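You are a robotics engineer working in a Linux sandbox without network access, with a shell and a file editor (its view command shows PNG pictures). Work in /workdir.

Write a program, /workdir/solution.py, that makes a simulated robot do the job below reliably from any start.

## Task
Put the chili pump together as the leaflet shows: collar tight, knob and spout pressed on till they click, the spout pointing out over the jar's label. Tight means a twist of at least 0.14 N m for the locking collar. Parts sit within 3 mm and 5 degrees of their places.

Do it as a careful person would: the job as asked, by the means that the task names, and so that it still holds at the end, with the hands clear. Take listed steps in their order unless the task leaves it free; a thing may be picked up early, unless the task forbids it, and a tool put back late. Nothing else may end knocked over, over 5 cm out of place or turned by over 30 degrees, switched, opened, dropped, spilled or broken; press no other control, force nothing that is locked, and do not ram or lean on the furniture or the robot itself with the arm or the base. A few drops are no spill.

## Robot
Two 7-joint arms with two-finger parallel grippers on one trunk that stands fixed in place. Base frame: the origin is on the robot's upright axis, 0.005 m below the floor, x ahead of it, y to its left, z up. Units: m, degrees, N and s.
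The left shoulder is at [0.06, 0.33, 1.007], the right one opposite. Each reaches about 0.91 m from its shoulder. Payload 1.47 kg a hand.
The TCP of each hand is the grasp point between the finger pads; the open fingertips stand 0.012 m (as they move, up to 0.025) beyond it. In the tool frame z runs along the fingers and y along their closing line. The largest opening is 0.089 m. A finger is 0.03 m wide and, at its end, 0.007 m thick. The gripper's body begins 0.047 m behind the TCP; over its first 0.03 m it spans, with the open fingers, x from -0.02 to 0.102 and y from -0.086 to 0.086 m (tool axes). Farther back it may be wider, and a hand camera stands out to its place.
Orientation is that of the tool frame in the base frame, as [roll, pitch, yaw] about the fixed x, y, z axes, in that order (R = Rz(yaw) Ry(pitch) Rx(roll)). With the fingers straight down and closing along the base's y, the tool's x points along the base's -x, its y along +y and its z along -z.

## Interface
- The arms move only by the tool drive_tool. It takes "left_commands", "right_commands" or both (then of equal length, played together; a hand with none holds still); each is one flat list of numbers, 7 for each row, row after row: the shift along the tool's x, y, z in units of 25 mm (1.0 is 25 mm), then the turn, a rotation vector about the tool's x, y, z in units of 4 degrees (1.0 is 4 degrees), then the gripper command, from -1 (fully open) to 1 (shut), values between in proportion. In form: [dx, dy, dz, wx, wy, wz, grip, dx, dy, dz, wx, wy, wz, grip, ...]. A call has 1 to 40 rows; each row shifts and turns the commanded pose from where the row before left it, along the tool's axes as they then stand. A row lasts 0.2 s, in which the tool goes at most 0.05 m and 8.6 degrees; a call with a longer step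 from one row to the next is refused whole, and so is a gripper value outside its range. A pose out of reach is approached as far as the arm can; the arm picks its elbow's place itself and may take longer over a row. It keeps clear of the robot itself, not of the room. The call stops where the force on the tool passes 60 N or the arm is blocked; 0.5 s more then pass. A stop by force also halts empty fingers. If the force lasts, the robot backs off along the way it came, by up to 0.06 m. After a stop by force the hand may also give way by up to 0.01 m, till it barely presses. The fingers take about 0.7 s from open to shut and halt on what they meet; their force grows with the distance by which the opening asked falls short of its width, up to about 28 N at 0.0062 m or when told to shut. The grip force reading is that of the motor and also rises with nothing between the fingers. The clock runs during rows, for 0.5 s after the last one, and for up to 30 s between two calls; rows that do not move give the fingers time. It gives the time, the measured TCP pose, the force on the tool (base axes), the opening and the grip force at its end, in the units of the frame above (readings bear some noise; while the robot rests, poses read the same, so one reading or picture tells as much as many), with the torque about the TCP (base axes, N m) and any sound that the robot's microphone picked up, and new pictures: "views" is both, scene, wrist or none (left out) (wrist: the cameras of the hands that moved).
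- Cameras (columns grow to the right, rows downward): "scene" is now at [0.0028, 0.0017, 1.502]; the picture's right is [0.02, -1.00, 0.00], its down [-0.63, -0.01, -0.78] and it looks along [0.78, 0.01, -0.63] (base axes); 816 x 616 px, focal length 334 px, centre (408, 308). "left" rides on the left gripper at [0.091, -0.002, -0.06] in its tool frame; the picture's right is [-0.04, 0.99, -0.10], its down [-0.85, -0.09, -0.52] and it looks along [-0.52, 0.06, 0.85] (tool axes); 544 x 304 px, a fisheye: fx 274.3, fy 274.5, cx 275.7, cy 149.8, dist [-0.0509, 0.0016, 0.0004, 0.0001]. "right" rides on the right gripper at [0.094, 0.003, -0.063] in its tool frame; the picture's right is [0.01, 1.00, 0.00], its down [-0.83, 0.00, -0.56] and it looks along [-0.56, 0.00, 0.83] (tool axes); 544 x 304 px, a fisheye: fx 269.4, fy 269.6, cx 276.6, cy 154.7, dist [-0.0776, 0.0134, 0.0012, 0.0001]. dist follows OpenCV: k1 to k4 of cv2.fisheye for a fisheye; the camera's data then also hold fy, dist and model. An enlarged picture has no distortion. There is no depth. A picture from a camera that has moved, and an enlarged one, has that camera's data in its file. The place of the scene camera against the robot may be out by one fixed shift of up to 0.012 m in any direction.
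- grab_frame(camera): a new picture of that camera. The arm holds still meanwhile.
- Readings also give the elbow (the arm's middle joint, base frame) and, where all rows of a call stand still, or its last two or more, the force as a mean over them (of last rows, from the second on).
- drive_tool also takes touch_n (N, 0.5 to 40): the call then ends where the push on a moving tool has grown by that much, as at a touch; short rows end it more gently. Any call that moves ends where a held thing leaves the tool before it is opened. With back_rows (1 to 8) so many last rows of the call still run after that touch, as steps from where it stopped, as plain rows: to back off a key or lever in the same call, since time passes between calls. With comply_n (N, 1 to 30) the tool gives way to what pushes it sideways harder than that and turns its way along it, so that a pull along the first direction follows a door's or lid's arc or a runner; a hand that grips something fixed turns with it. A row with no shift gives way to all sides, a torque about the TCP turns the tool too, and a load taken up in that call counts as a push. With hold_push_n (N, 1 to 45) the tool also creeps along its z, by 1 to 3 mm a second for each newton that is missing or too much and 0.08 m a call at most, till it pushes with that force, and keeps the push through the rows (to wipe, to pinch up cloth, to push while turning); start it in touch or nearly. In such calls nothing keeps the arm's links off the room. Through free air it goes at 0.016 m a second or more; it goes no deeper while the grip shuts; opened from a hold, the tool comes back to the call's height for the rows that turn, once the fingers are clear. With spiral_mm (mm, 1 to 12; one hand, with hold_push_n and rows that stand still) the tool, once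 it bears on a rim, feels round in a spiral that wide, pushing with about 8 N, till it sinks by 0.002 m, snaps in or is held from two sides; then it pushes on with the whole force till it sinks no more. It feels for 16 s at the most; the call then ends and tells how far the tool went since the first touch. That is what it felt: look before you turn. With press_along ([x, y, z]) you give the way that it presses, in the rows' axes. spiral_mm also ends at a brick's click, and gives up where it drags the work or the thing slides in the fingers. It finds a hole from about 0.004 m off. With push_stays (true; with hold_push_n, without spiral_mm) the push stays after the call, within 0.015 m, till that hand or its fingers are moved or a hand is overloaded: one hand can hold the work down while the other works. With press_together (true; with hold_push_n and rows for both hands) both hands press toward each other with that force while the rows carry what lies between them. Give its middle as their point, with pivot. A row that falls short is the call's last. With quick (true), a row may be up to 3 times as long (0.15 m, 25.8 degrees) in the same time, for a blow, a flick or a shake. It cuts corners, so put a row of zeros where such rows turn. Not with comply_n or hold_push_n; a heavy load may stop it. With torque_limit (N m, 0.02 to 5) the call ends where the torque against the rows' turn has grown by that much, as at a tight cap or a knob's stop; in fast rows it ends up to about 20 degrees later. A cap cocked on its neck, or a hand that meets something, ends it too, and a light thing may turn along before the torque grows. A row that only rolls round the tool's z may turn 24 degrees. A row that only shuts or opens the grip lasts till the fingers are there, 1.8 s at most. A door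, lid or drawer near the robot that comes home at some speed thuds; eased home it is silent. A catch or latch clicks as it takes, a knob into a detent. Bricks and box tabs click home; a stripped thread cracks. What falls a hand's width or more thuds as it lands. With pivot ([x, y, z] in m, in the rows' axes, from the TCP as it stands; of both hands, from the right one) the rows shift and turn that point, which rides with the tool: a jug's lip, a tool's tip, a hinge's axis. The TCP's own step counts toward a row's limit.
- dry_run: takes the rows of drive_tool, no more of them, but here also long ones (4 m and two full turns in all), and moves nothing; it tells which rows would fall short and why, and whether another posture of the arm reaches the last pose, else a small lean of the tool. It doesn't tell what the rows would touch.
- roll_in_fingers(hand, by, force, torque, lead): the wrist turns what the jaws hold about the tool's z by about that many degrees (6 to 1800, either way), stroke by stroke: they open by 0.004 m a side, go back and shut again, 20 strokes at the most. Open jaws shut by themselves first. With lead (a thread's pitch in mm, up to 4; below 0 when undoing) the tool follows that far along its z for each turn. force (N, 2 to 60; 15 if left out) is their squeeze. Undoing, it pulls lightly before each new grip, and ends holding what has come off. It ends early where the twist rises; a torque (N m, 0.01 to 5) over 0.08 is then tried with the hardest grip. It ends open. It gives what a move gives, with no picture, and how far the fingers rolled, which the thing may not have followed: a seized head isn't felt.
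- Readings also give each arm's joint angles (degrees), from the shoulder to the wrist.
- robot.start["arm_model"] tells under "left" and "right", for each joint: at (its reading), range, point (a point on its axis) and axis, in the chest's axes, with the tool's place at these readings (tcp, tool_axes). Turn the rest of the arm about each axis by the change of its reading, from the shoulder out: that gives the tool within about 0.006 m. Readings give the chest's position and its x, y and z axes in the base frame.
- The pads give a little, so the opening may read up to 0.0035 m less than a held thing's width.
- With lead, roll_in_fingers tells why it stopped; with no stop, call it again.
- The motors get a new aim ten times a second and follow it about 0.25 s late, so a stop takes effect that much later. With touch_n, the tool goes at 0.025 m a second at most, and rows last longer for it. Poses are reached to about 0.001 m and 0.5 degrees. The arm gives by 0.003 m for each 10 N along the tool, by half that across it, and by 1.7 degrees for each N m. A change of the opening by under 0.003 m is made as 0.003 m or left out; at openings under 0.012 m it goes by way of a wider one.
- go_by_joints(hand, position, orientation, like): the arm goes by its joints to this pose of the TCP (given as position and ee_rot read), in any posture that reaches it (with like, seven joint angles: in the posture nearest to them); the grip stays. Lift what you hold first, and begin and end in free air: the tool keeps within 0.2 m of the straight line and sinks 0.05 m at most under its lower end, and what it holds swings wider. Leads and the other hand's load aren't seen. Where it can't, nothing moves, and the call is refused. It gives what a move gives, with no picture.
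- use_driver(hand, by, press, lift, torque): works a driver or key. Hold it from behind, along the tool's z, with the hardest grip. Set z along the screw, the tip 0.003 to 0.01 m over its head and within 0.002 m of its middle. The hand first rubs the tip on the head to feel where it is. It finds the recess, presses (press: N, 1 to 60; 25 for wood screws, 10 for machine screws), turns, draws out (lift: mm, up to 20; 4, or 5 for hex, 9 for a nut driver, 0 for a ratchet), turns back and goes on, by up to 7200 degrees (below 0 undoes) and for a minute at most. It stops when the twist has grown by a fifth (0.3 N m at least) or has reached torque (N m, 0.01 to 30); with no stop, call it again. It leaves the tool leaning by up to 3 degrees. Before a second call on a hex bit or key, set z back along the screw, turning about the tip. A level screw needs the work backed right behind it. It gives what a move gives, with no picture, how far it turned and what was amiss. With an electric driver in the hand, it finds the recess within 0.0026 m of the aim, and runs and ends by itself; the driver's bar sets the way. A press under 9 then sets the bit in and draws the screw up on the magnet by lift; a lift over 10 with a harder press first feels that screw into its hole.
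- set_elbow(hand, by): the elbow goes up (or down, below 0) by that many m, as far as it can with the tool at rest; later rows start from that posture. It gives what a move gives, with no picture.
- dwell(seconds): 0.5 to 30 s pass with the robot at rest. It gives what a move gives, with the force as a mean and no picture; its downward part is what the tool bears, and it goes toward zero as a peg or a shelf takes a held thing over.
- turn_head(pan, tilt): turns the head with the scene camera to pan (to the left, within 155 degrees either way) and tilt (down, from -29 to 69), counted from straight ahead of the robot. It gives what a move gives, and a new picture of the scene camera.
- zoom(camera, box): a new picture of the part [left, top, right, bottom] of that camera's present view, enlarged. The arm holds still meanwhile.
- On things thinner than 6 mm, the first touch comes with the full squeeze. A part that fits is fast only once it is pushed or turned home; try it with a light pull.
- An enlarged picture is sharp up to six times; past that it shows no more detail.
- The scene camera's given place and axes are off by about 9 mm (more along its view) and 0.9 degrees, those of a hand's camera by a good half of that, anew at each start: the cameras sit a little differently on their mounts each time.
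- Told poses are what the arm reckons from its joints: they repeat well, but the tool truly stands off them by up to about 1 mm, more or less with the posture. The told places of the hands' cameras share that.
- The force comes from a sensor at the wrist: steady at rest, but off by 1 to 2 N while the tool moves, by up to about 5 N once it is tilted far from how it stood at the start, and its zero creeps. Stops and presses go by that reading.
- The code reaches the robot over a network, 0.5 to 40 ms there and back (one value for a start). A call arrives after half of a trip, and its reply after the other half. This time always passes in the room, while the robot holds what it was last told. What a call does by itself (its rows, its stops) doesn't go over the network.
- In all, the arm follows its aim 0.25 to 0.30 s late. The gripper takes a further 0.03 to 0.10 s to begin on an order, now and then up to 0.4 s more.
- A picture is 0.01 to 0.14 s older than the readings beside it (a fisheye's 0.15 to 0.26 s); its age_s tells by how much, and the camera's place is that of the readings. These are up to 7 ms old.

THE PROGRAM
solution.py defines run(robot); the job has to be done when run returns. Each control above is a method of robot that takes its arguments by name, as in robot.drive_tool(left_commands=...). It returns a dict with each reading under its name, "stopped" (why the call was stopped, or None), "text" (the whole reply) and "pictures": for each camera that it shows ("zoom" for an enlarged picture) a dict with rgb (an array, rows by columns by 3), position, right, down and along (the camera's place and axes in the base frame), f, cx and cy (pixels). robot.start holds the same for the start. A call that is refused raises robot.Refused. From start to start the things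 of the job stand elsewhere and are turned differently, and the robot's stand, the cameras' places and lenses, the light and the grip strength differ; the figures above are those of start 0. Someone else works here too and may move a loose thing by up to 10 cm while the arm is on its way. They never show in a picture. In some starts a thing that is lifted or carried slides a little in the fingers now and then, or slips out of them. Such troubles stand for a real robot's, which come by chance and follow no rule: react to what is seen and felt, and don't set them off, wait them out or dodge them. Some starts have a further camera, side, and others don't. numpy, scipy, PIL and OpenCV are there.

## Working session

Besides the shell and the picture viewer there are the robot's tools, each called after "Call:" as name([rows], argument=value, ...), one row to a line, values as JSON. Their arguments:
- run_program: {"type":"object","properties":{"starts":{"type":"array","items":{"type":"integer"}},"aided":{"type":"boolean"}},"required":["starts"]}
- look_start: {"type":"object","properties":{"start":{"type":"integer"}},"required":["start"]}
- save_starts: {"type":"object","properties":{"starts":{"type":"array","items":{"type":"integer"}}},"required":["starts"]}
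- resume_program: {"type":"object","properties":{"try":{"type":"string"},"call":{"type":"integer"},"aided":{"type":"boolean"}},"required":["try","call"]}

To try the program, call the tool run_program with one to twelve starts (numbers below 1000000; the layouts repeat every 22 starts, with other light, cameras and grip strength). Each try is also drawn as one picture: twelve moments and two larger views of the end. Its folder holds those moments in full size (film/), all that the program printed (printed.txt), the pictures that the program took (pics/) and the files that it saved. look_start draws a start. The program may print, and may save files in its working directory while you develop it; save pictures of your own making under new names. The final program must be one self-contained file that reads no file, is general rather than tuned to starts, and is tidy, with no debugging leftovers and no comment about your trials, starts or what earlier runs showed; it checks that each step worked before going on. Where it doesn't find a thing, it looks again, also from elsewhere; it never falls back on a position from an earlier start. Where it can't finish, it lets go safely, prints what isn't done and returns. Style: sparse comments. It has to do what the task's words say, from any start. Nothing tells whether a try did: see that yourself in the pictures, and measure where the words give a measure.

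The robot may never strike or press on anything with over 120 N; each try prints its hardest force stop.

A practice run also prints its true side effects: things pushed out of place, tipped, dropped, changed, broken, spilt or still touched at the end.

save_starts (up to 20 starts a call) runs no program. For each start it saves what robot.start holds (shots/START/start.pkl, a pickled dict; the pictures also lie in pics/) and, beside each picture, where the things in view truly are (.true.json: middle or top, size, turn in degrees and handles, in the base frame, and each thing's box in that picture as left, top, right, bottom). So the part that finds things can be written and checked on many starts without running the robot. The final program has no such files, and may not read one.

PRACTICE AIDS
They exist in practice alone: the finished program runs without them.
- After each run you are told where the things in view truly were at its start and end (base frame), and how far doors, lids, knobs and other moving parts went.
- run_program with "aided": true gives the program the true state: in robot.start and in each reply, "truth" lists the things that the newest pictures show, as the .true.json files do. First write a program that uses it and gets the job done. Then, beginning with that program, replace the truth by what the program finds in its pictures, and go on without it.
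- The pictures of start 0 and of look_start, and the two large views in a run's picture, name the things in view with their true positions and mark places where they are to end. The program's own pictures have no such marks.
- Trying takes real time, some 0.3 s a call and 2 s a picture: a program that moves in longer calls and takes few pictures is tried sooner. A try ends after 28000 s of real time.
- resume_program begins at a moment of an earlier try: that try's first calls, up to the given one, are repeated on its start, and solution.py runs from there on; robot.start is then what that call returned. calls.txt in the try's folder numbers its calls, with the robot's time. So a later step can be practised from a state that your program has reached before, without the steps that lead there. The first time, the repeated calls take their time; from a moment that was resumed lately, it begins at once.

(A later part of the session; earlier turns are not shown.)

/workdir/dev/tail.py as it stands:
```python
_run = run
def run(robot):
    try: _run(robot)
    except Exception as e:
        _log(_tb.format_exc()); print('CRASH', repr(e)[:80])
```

View /workdir/view/a.png

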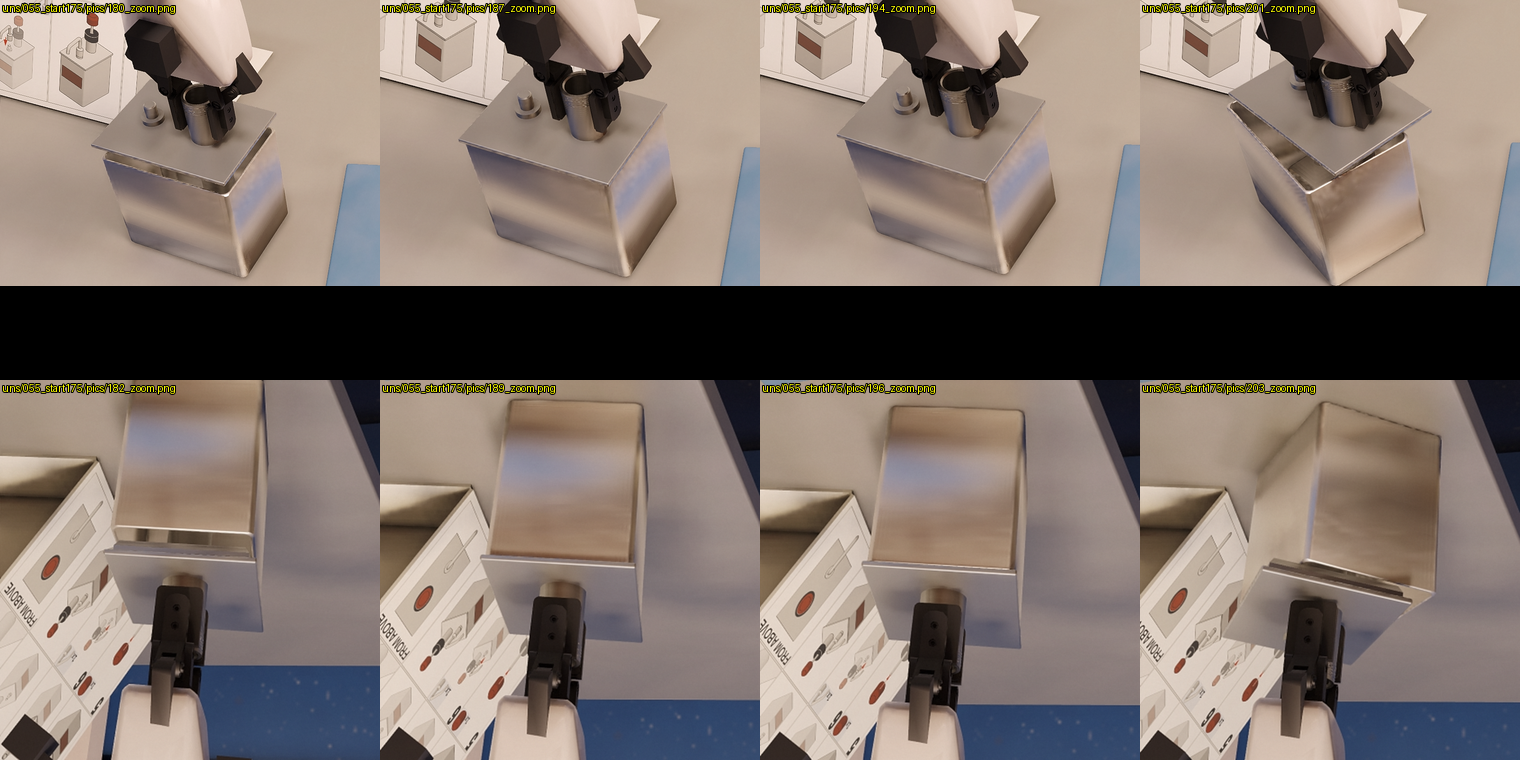

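```bash
cd /workdir; wc -l src/*; cat dev/mk.sh
```

```text
   266 src/a_geom.py
   113 src/b_shapes.py
   142 src/c_fit.py
   101 src/d_search.py
   128 src/e_arm.py
   143 src/f_world.py
   332 src/g_plan.py
   148 src/h_rig.py
   279 src/i_eyes.py
   600 src/j_job.py
  2252 total
#!/bin/bash
cd /workdir; if [ "$1" = final ]; then cat src/*.py > solution.py; else cat src/*.py dev/debug.py $@ dev/tail.py > solution.py; fi; python -m py_compile solution.py; wc -l solution.py
```

```bash
cd /workdir; cat src/j_job.py
```

```text
# ---------------------------------------------------------------- the job

TIGHT = 0.24  # N m, safely over what is asked
PITCH = 0.002
# A part that comes to rest higher than this above its place bears on a rim.
CAUGHT = {'body': 0.0025, 'plunger': 0.0492, 'collar': 0.008, 'knob': 0.007, 'spout': 0.007}
# Where a part is pressed, and how far off their middle tilted fingertips touch it.
CROWNS = {'plunger': ((0, 0, 0.1), 0), 'knob': ((0, 0, 0.023), 0.013), 'spout': ((0, -0.011, 0.061), 0.010)}
STIRRING = np.diff([np.sin(a / 4) * np.array([np.cos(a), np.sin(a), 0]) for a in np.linspace(0, 4 * np.pi, 11)], axis=0)
EASING = (0.35, 0.3, 0.2, 0.1, 0.05, 0)


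class Load:
    def __init__(self, arm, name, grasp, width):
        self.arm, self.name, self.grasp, self.width = arm, name, grasp, width


class Job:
    def __init__(self, robot):
        self.rig, self.world = Rig(robot), World()
        self.eyes, self.planner = Eyes(self.rig, self.world), Planner(self.world, self.rig.arms)
        self.load = None
        self.parked, self.homes = set(self.rig.arms), {}
        self.labelled, self.tight, self.straddles = False, False, 0

    # ------------------------------------------------------------ getting about

    def travel(self, arm, goal, may_go_back=True):
        rig, load = self.rig, self.load
        other = next(other for other in rig.arms if other is not arm)
        self.park(other)
        self.parked.discard(arm)
        things = [*self.world.besides(load and load.name), rig.links(other),
                  Thing('gripper', rig.gripper(other).shape, rig.tool(other))]
        points = rig.gripper(arm).points
        if load:
            points = np.vstack([points, apply(inv(load.grasp), SHAPES[load.name].points)])
        upright = load.grasp if load and load.name == 'body' else DOWN
        try:
            postures, tools = self.planner.way(arm, rig.angles(arm), rig.tool(arm), goal, points, things, upright, bool(load))
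        except NoWay:
            if load or not may_go_back or arm not in self.homes:
                raise
            rig.pass_through(arm, self.planner.way_back(arm, rig.angles(arm), self.homes[arm], points, things))
            return self.travel(arm, goal, False)
        rig.pass_through(arm, postures)
        time = np.linspace(0, 1, len(tools) // 3 + 2)
        stopped = rig.drive(arm, tools[np.round((len(tools) - 1) * time ** 2 * (3 - 2 * time)).astype(int)])
        self.feel_load()
        if stopped:
            raise Trouble(stopped)
        if norm(rig.tool(arm)[:3, 3] - goal[:3, 3]) > 0.002:
            rig.move(arm, goal)

    def park(self, *arms):
        for arm in arms:
            if arm not in self.parked and not (self.load and self.load.arm is arm):
                self.travel(arm, arm.rest)
                self.rig.grip(arm, OPEN)
                self.parked.add(arm)
                self.homes[arm] = self.rig.angles(arm)

    def watch(self, point):
        """Lets both hands rest with their cameras facing a point."""
        for arm in self.rig.arms:
            inward, tools = -np.sign(arm.shoulder[1]) * np.array([0, 0.04, 0.08]), []
            for y, lean in itertools.product(inward, range(0, 31, 5)):
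                place = arm.shoulder + REST + (0, y, 0)
                tools += list(shift(*place) @ turn('z', heading(point - place)) @ turn('y', -lean) @ DOWN @ spins(range(0, 360, 5)))
            tools = np.array(tools)
            cameras, (_, wrists, *_, rolls) = tools @ self.rig.mounts[arm.name], arm.posture(tools)
            cost = (arm.strain(tools) + (angle(cameras[:, :3, 2], point - cameras[:, :3, 3]) / 12) ** 2
                    + 10 * (rolls * arm.posture(arm.rest)[5] < 0) + 20 * np.abs(tools[:, 1, 3] - arm.shoulder[1])
                    + 200 * np.maximum(ARM_RADIUS + 0.035 - inside(self.world.walls, wrists), 0))
            arm.rest = tools[cost.argmin()]
            self.parked.discard(arm)
            self.park(arm)

    def look_round(self, arm):
        """Views with the hand pointing at the work and rolled to either side: they tell how its camera is tilted."""
        point, views = self.world.focus, []
        side = np.sign(arm.posture(arm.rest)[5])
        aims = np.array([shift(*point) @ turn('z', heading(point - arm.shoulder)) @ turn('y', -lean) @ DOWN
                         @ shift(z=-0.26 / np.cos(np.radians(lean))) for lean in range(15, 50, 5)])
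        with contextlib.suppress(Trouble):
            for tool in aims[arm.strain(aims).argmin()] @ spins(side * np.array([100, 0, -100])):
                self.travel(arm, tool)
                views.append(self.rig.zoom(arm.name, point, 0.26))
        self.park(arm)
        return [view for view in views if view]

    def prepare(self):
        rig, eyes = self.rig, self.eyes
        for arm in rig.arms:
            self.parked.discard(arm)
            self.park(arm)
            if not eyes.calibrate_hand(arm):
                rig.move(arm, arm.rest @ turn('y', 20))
                eyes.calibrate_hand(arm)
                rig.move(arm, arm.rest)
        for y in (0, 0.3, -0.3):
            rig.turn_head(np.mean([arm.shoulder for arm in rig.arms], axis=0) + (0.6, y, -0.2))
            if eyes.find_board():
                middle = self.world.things['board'].at * [1, 0.5, 1] + 0.08 * UP
                rig.turn_head(middle * [1, 0, 1])
                eyes.find_table()
                self.watch(middle)
                if eyes.match_cameras():
                    return
        raise Trouble('the parts board was not found')

    # ------------------------------------------------------------ keeping track of things

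    def peek(self, point, along=-UP):
        """Lets a free hand's camera look at a point, about along that direction."""
        options = []
        for arm in self.rig.arms if not self.load else ():
            toward = turn('z', heading(point - arm.shoulder))
            for lean, spin in itertools.product((0, 20, 40), spins(range(-135, 136, 45))):
                turned = toward @ turn('y', -lean) @ DOWN @ spin
                camera = turned @ self.rig.mounts[arm.name]
                tool = shift(*point - camera[:3, 3] - 0.42 * camera[:3, 2]) @ turned
                options.append((arm.strain(tool) + angle(camera[:3, 2], along) / 10, arm, tool))
        for cost, arm, tool in sorted(options, key=lambda option: option[0])[:3]:
            if np.isfinite(cost):
                with contextlib.suppress(Trouble):
                    return self.travel(arm, tool)

    def searches(self, name, hint):
        """Ever wider searches: near the hint, on and in the jar, all over the table, from above, and in any pose."""
        world, seek = self.world, self.eyes.seek
        hint, board, jar = np.r_[hint[:2], world.level], world.things['board'], world.things.get('jar')
        around = 0.17 + 2 * SHAPES[name].radius
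        yield seek(name, hint, around, 0)
        for oddness in (1, 2):
            yield seek(name, hint, around, oddness)
            for height in ((0.125, 0.09, 0.055, 0.02) if name == 'body' else (0.128,)) if jar else ():
                yield seek(name, jar.point(JAR_HEIGHT * UP), 0.09 + SHAPES[name].radius / 2, oddness, jar.at[2] + height)
            for place in ((0.05, 0, 0), (0.05, -0.4, 0), (0.05, 0.45, 0), (0.35, 0, 0)):
                yield seek(name, board.at + place, 0.25, 2 - oddness)
            for thing in filter(None, (jar, board)):
                behind = thing.at + 0.08 * oddness * unit(thing.at * [1, 1, 0])
                self.peek(behind)
                yield seek(name, behind, 0.2, 1)
            self.park(*self.rig.arms)

    def discover(self, name, hint, patience=None, best=(0, None)):
        for guess in itertools.islice(self.searches(name, hint), patience):
            best = max(best, guess, key=lambda guess: guess[0])
            if best[0] > SURE + 0.05:
                break
        return best[1] if best[0] > LIKELY else None

    def find(self, name):
        """Makes sure of where a loose thing is now."""
        world = self.world
        near_place = name in ORDER[1:] and name in world.things and world.misfit(name)[0] < 0.04
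        for hands_clear in (False, True):
            if near_place and self.eyes.gauge(name) or (hands_clear or not near_place) and self.eyes.confirm(name):
                return
            self.park(*self.rig.arms)
        last = world.things.pop(name, None)
        thing = self.discover(name, last.middle, None, self.eyes.judge(last)) if last else self.discover(name, world.focus)
        if not thing:
            raise Lost(f'the {name} was not found')
        world.things[name] = thing

    def find_jar(self):
        last = self.world.things.get('jar')
        self.find('jar')
        jar = self.world.things['jar']
        along = jar.pose[:3, 1] * np.sign(jar.pose[:3, 1] @ jar.at)
        if last and jar.pose[:3, 1] @ last.pose[:3, 1] < 0:
            jar.pose = jar.pose @ turn('z', 180)
        self.labelled = self.labelled and bool(last) and angle(jar.pose[:3, 1], last.pose[:3, 1]) < 45
        for side in (1, -1, 0):
            if self.eyes.read_label() or self.labelled:
                self.labelled = True
                return
            self.peek(jar.middle, side * along - UP)
        del self.world.things['jar']
        raise Lost('the label was not seen')

    def find_pump(self):
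        """Makes sure of where the jar is, with the parts that are in it."""
        world, eyes = self.world, self.eyes
        if not eyes.confirm('body' if world.fitted else 'jar'):
            self.park(*self.rig.arms)
            if not world.fitted:
                self.find_jar()
            elif not eyes.confirm('body'):
                last = {part: world.things.pop(part) for part in ('jar', *world.fitted)}
                pump = self.discover('pump', last['jar'].at)
                world.things.update(last)
                if not pump:
                    raise Lost('the jar was not found')
                world.things['body'] = make('body', pump.pose @ SEATS['body'])
        world.reseat()

    # ------------------------------------------------------------ holding

    def feel_load(self):
        load = self.load
        if load:
            self.world.things[load.name] = make(load.name, self.rig.tool(load.arm) @ inv(load.grasp))
            if self.rig.width(load.arm) < min(load.width - 0.005, 0.012):
                self.load = None
                raise Trouble(f'the {load.name} is not in the fingers')

    def held(self):
        """The held part, free to have slid, swung and rolled between the pads."""
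        self.feel_load()
        part, pads = self.world.things[self.load.name], self.rig.pads(self.load.arm)
        x, _, z = part.pose[:3, 2] @ pads[:3, :3]
        part.doubt, part.hinge = (0.006, 0.0003, 0.006, 0.7, 5, 4), pads @ turn('y', heading((z, x)))
        return part

    def look_at_load(self):
        load, part = self.load, self.held()
        tool, views, best = self.rig.tool(load.arm), self.eyes.close_views(part), (0, None)
        swings = [part.hinge @ turn('y', swung) @ inv(part.hinge) for swung in sorted(range(-90, 91, 10), key=abs)]
        for change in swings + [shift(z=-slid) for slid in np.arange(0.008, 0.6 * part.shape.radius, 0.008)]:
            guess = copy.copy(part)
            guess.pose = change @ part.pose
            score = trial(guess, views, self.world.besides(), (0.012, 0.006, 0.003, 0.0015, 0.0008)[part.name != 'body':])
            best = max(best, (score, guess), key=lambda guess: guess[0])
            if score > SURE:
                break
        if best[0] > LIKELY:
            load.grasp = inv(best[1].pose) @ tool
        self.feel_load()

    def close_on(self, arm, tool, width):
        if self.rig.creep(arm, tool, 5) > 0.0035:
            self.withdraw(arm, width)
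            raise Trouble('the fingers met something on their way')
        self.rig.grip(arm, 0)
        if not -0.0045 < self.rig.width(arm) - width < 0.0025:
            self.withdraw(arm, width)
            raise Trouble('the grip is not as wide as the part')

    def withdraw(self, arm, width):
        """Opens the hand and draws it back till nothing is left between the fingers."""
        rig, world = self.rig, self.world
        rig.grip(arm, max(width, rig.width(arm) - 0.008) + SPARE)
        self.load, tool = None, rig.tool(arm)
        for distance in STANDOFF + np.array([0, 0.015, 0.03]):
            if world.clearance(apply(backed(tool, distance), gripper(0).points), world.besides()).min() > 0.012:
                break
        rig.drive(arm, straight(tool, backed(tool, distance), 0.012))

    def approach(self, arm, tool, width):
        self.rig.grip(arm, width + SPARE)
        self.travel(arm, backed(tool))

    def take(self, name):
        world, rig, planner = self.world, self.rig, self.planner
        for _ in range(4):
            choice, planned = planner.pick(name), world.things[name].pose
            arm, tool, width = choice.arm, choice.tools[0], choice.width
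            grasp = inv(planned) @ tool
            planner.tried.append(tool)
            self.approach(arm, tool, width)
            for thing in world.besides(name, 'leaflet', *world.fitted):
                if thing.distance(tool[None, :3, 3])[0] < 0.06:
                    self.eyes.confirm(thing.name)
            self.find(name)
            world.rest_on_table(name)
            seen = world.things[name].pose
            if gap(name, planned, seen) < 0.01 and np.isfinite(planner.tightness(name, seen @ grasp, width, choice.slack + 0.15)):
                if norm(offset(rig.tool(arm), backed(tool))) > 0.05:  # the hand has made way for a look
                    self.approach(arm, tool, width)
                rig.move(arm, backed(seen @ grasp, 0.035))
                self.close_on(arm, seen @ grasp, width)
                self.load = Load(arm, name, grasp, width)
                return
        raise Trouble(f'the {name} cannot be gripped')

    def lift(self):
        world, load, part = self.world, self.load, self.held()
        if load.name != 'body' or not world.entered('body'):
            start, goal = self.rig.tool(load.arm), lifted(part) @ load.grasp
            goals = np.array([shift(*share * (start - goal)[:2, 3]) @ goal for share in np.linspace(0, 0.8, 5)])
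            free = world.clearance(apply(goals @ inv(load.grasp), part.shape.points), world.besides(load.name)).min(1)
            self.rig.drive(load.arm, straight(start, goals[np.minimum(free, 0.012).round(3).argmax()], 0.008, 3))
        self.look_at_load()

    def set_down(self, tool):
        """Sets the held part on the table, unless it has shifted in the fingers on the way."""
        load = self.load
        self.travel(load.arm, shift(z=LIFT) @ tool)
        expected = self.world.things[load.name].pose
        self.look_at_load()
        if gap(load.name, expected, self.world.things[load.name].pose) > 0.01:
            return False
< truncated lines 298-312 >
...        self.look_at_load()
            home = world.seat(load.name) @ load.grasp
            hover = shift(z=height) @ home
            if load.name in ('collar', 'knob'):
                rod = world.things['plunger']
                rod.doubt = (0.0003, 0.0003, 0.002, 0.7, 0.7, 0)
                trial(rod, views, world.besides(), (0.002, 0.001, 0.0005))
                hover = shift(*(rod.point(0.1 * UP) - world.seat('knob')[:3, 3])[:2]) @ hover
            error = offset(hover, rig.tool(load.arm))
            if norm(error[:2]) > 0.0004 or np.degrees(norm(error[3:])) > 0.6:
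                rig.drive(load.arm, straight(rig.tool(load.arm), hover))
            if norm(error[:2]) < 0.0015 and np.degrees(norm(error[3:])) < 2:
                return home

    def sink(self, home):
        """Lowers the held part into its place, feeling for the way in where it bears on a rim."""
        rig, arm, name = self.rig, self.load.arm, self.load.name
        unloaded = rig.reading(arm, 'force')
        for attempt in range(3):
            if attempt:
                rig.push(arm, 8, spiral_mm=3)
                home = shift(*(rig.tool(arm) - home)[:2, 3]) @ home
            rig.creep(arm, shift(z=-0.009) @ home, 3.5, 0.002)
            self.feel_load()
            if (rig.tool(arm) - home)[2, 3] > CAUGHT[name]:
                self.look_at_load()
                slid = (self.world.seat(name) @ self.load.grasp - home)[2, 3]
                home = shift(z=slid * (slid > 0.004)) @ home
            high = (rig.tool(arm) - home)[2, 3]
            if high < -0.006:
                break
            if high < CAUGHT[name]:
                if name in ('plunger', 'spout'):
                    self.bear(arm, name, home, unloaded, 29)  # the pads slide at about this force
                return True
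        return False

    def bear(self, arm, name, home, unloaded, most=45):
        """Pushes a part down, ever harder, till it is home. The arm is kept in line as it bends; a part that sticks is rocked."""
        rig, seat, force, stalls, bent = self.rig, self.world.seat(name), 13, 0, np.zeros(6)
        axes, pivot = np.kron(np.eye(2), home[:3, :3]), (inv(home) @ seat)[:3, 3].tolist()
        while stalls < 3 and (name == 'plunger' or not rig.clicked):
            tool = rig.tool(arm)
            if (tool - home)[2, 3] < (0.0015 if name == 'plunger' else -0.006):
                break
            mend = 0.7 * offset(seat, tool @ inv(home) @ seat) * [1, 1, 0, 1, 1, 1]
            mend[:2] += np.clip(0.0003 * (rig.reading(arm, 'force') - unloaded)[:2], -0.002, 0.002)
            steps = np.c_[0 * STIRRING - 0.0005 * stalls * UP, np.radians(0.7 * stalls + (name == 'plunger')) * STIRRING]
            stopped = rig.push(arm, force, (steps + mend / len(steps)) @ axes, pivot=pivot)
            if stopped and 'blocked' not in stopped:
                return
            sunk, bent = (tool - rig.tool(arm))[2, 3], (bent + mend) * (not stopped)
            stalls += force == most and sunk < 0.0025
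            force = min(force + 8 * int(sunk < 0.005), most)
        rig.push(arm, max(1, unloaded[2] + 1), np.outer(EASING, -bent) @ axes, pivot=pivot)

    def deliver(self):
        world, rig, load = self.world, self.rig, self.load
        for attempt in range(5):
            if attempt:
                self.find_pump()
            tool, on_pump = self.planner.place(load)
            if not on_pump:
                if self.set_down(tool):
                    return
                continue
            load.grasp, rise = inv(world.seat(load.name)) @ tool, world.rise(load.name)
            if load.name == 'spout' and not attempt and world.misfit('spout')[0] > 0.02:
                with contextlib.suppress(NoWay):
                    self.travel(load.arm, shift(z=0.12) @ tool)  # for a look before going down beside the knob
                continue
            if not world.entered(load.name):
                self.travel(load.arm, shift(z=rise) @ tool)
            home = self.align(rise)
            if home is not None and load.name == 'body' and rig.creep(load.arm, shift(z=0.016) @ home, 5) < 0.004:
                home = self.align(0.014)
            if home is not None:
                if self.sink(home):
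                    return
                rig.creep(load.arm, shift(z=0.012) @ rig.tool(load.arm), 5)
                self.feel_load()
        raise Trouble(f'the {load.name} does not go into its place')

    # ------------------------------------------------------------ making fast

    def stroke(self, name, sweeps):
        """The best grasp for turning a part by one of the sweeps, and that sweep."""
        starts, grasps, choices = twins(name, self.world.things[name].pose), grasps_of(name), {}
        for arm, (sweep, extra) in itertools.product(self.rig.arms, sweeps.items()):
            stages = [self.planner.options(arm, name, starts @ spin, grasps, 0, extra)
                      for spin in spins(np.linspace(0, sweep, int(abs(sweep)) // 30 + 2))]
            stages[0].cost = np.mean([stage.cost for stage in stages], axis=0)
            choices[self.planner.choose(arm, name, stages[0])] = sweep
        best = best_of(choices, f'no hand can turn the {name}')
        return best.arm, inv(self.world.things[name].pose) @ best.tools[0], best.width, choices[best]

    def tighten(self):
        """Screws the collar down, then nips it up. Bearing on it keeps the jar from turning along."""
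        world, rig = self.world, self.rig
        high, snug, self.tight = world.misfit('collar')[1], False, False
        collar = world.things['collar'] = make('collar', shift(z=high) @ world.seat('collar'))
        arm, grasp, width, sweep = self.stroke('collar', {-165: 0, -105: 0.4, -60: 1, -30: 3})
        self.approach(arm, collar.pose @ grasp, width)
        for _ in range(int(2000 / -sweep)):
            if self.tight or not self.eyes.confirm('body'):
                break
            collar.pose = pose(collar.pose[:3, :3], world.seat('collar')[:3, 3] + high * UP)
            unloaded, zero = rig.reading(arm, 'force'), rig.moment(arm, collar.at)
            self.close_on(arm, collar.pose @ grasp, width)
            if snug:
                for _ in range(14):
                    rig.twist(arm, collar.at, -2, 16)
                    if (rig.moment(arm, collar.at) - zero)[2] > TIGHT:
                        self.tight = True
                        break
                snug = False
            else:
                snug = rig.twist(arm, collar.at, sweep, 10, torque_limit=0.12)
                high = max(high + sweep / 360 * PITCH, 0)
            rig.push(arm, max(1, unloaded[2] + 1))
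            rig.grip(arm, width + SPARE)
            rig.twist(arm, collar.at, wrap(heading((collar.pose @ grasp @ inv(rig.tool(arm)))[:3, 0])))
        self.withdraw(arm, width)

    def snap(self, arm, name, home, unloaded, zero):
        """Presses ever harder till the part clicks. The push is kept aimed at its socket, or it would jam there."""
        rig, socket = self.rig, self.world.socket(name)
        lever, per_newton, bent = CROWNS[name][0][2] - SOCKET, np.zeros(3), np.zeros(3)
        for count, force in enumerate((8, 16, 24, 31, 36, 39, 39, 45, 45, 45)):
            error = (home - rig.tool(arm))[:3, 3]
            if rig.clicked or error[2] > 0.008:
                break
            mend = force * per_newton - bent + error * [0.7, 0.7, 0]
            steps = (0.00025 * count * STIRRING + mend / len(STIRRING)) @ home[:3, :3]
            stopped = rig.push(arm, force, np.pad(steps, ((0, 2), (0, 3))))
            bent = force * per_newton * (not stopped)
            if not stopped:
                aside = np.cross(rig.moment(arm, socket) - zero, UP) / lever / max(force, 16)
                per_newton = np.clip(per_newton + 0.0004 * np.clip(aside, -0.3, 0.3), -0.0003, 0.0003)
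        rig.push(arm, max(1, unloaded[2] + 1), np.outer(EASING, np.r_[-bent @ home[:3, :3], 0, 0, 0]))

    def press(self, name):
        """Presses a part home with the shut fingertips."""
        world, rig, planner = self.world, self.rig, self.planner
        (crown, edge), part = CROWNS[name], world.things[name]
        pokes = Grasps([(spin @ turn('y', tilt) @ DOWN @ shift(-edge * np.sign(tilt), 0, -fingertip(0)), -SPARE, abs(tilt) / 15)
                        for tilt in range(-28, 29, 7) for spin in spins(range(0, 360, 30)) if tilt or name != 'knob'])
        top = pose(at=part.point(crown))
        best = best_of([planner.choose(arm, name, planner.options(arm, name, top[None], pokes, 0.025)) for arm in rig.arms],
                       f'no hand can press the {name}')
        arm, poke = best.arm, inv(top) @ best.tools[0]
        rig.grip(arm, 0)
        self.travel(arm, shift(z=0.025) @ top @ poke)
        if self.eyes.compare(part, crown[2]):
            top, unloaded, zero = part.point(crown), rig.reading(arm, 'force'), rig.moment(arm, world.socket(name))
            rig.move(arm, shift(*top + 0.008 * UP) @ poke)
            rig.creep(arm, shift(*top - 0.01 * UP) @ poke, 4)
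            home = shift(*apply(world.seat(name), crown) - top) @ rig.tool(arm)
            if name == 'plunger':
                self.bear(arm, name, home, unloaded)
            else:
                self.snap(arm, name, home, unloaded, zero)
            rig.drive(arm, straight(rig.tool(arm), shift(z=0.04) @ rig.tool(arm), 0.008))

    def straddle(self):
        """Grips the spout's bend from above, which keeps it aimed, and presses on its shoulder; tells whether a hand can."""
        world, rig, planner, part = self.world, self.rig, self.planner, self.world.things['spout']
        grasps = Grasps([(shift(z=0.027) @ turn('x', lean) @ shift(y=0.00025 * lean) @ spin @ DOWN @ shift(z=-fingertip(0.01)),
                          0.01, abs(lean - 20) / 30) for lean in range(-15, 56, 5) for spin in spins((90, -90))])
        best = min((planner.choose(arm, 'spout', planner.options(arm, 'spout', world.seat('spout')[None], grasps, 0)) for arm in rig.arms),
                   key=lambda choice: choice.cost)
        self.straddles += 1
        if not best.arm or self.straddles > 3:
            return False
        arm, grasp = best.arm, inv(world.seat('spout')) @ best.tools[0]
        self.approach(arm, best.tools[0], best.width)
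        if self.eyes.compare(part, 0.03):
            unloaded, home = rig.reading(arm, 'force'), world.seat('spout') @ grasp
            astride = nudged(home, 0.6 * offset(part.pose @ grasp, home))
            rig.move(arm, backed(astride, 0.045))
            self.close_on(arm, astride, best.width)
            rig.move(arm, shift(z=(astride - home)[2, 3]) @ home)
            self.bear(arm, 'spout', home, unloaded)
            self.withdraw(arm, best.width)
        return True

    # ------------------------------------------------------------ the steps

    def advance(self, name):
        """Does the next thing that a part needs; tells whether it needs nothing more."""
        world = self.world
        self.find_pump()
        if name in ('knob', 'spout') and self.rig.clicked:
            return True
        self.find(name)
        if world.entered(name):
            self.eyes.compare(world.things[name], SHAPES[name].middle[2])
            if name == 'spout' and abs(world.misfit(name)[3]) < 20 and self.straddle():
                return False
        sideways, high, tilt, yaw = world.misfit(name)
        askew = {'body': max(sideways, high) > 0.003 or max(tilt, abs(yaw)) > 3, 'plunger': tilt > 6 and high > 0.042,
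                 'spout': abs(yaw) > 3}
        if not world.entered(name) or askew.get(name):
            self.take(name)
            self.lift()
            self.deliver()
            self.feel_load()
            self.withdraw(self.load.arm, self.load.width)
        elif name == 'body' or high < 0.002 and (name == 'plunger' or name == 'collar' and self.tight):
            return True
        elif name == 'collar':
            self.tighten()
        else:
            self.press(name)
        return False

    def let_go(self):
        """Puts down whatever is held, on a free spot if there is a way to one."""
        with contextlib.suppress(Trouble):
            if self.load and not self.world.entered(self.load.name):
                self.set_down(self.planner.lay_aside(self.load))
        if self.load:
            arm, width = self.load.arm, self.load.width
            self.rig.creep(arm, shift(z=self.world.level - self.rig.tool(arm)[2, 3]) @ self.rig.tool(arm), 4)
            with contextlib.suppress(Trouble):
                self.feel_load()
            self.withdraw(arm, width)

    def install(self, name):
        reason, patience = f'the {name} does not go home', 24
        self.planner.tried.clear()
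        self.rig.clicked = False
        while patience > 0:
            patience -= 1
            try:
                if self.advance(name):
                    self.world.fitted.append(name)
                    return self.world.reseat()
            except Trouble as trouble:
                reason, patience = trouble, patience - 11 * isinstance(trouble, Lost)
                self.let_go()
        raise Trouble(reason)

    def survey(self):
        world = self.world
        for name in ('body', 'jar', 'leaflet', *ORDER[1:]):
            thing = self.discover(name, world.things['board'].at, 2)
            if thing:
                world.things[name] = thing
            if thing and name == 'jar':
                self.watch(world.focus + 0.04 * UP)
                self.eyes.match_cameras()
        self.eyes.match_cameras([view for arm in self.rig.arms for view in self.look_round(arm)])
        self.eyes.remember()
        self.find_jar()

    def inspect(self):
        """With the hands clear, strikes off the parts that are seen not to sit as they should."""
        world, wrong = self.world, []
        self.park(*self.rig.arms)
        self.find_pump()
        for name in ORDER[2:]:
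            part = make(name, world.seat(name))
            views = self.eyes.compare(part, part.shape.middle[2])
            world.things[name] = part
            sideways, high, _, yaw = np.abs(world.misfit(name))
            if not views or agreement(part, views, world.besides()) < LIKELY or max(sideways, high) > 0.003 or yaw > 5:
                wrong.append(name)
        world.fitted = [name for name in world.fitted if name not in wrong]

    def assemble(self):
        self.prepare()
        self.survey()
        for name in ORDER:
            self.install(name)
        self.inspect()


def run(robot):
    job = Job(robot)
    try:
        job.assemble()
    except Trouble as trouble:
        print(f'Stopped: {trouble}.')
    with contextlib.suppress(Trouble):
        job.let_go()
        job.park(*job.rig.arms)
    missing = [name for name in ORDER if name not in job.world.fitted]
    print('Not done: ' + ', '.join(missing) + '.' if missing else 'The pump is put together.')
```

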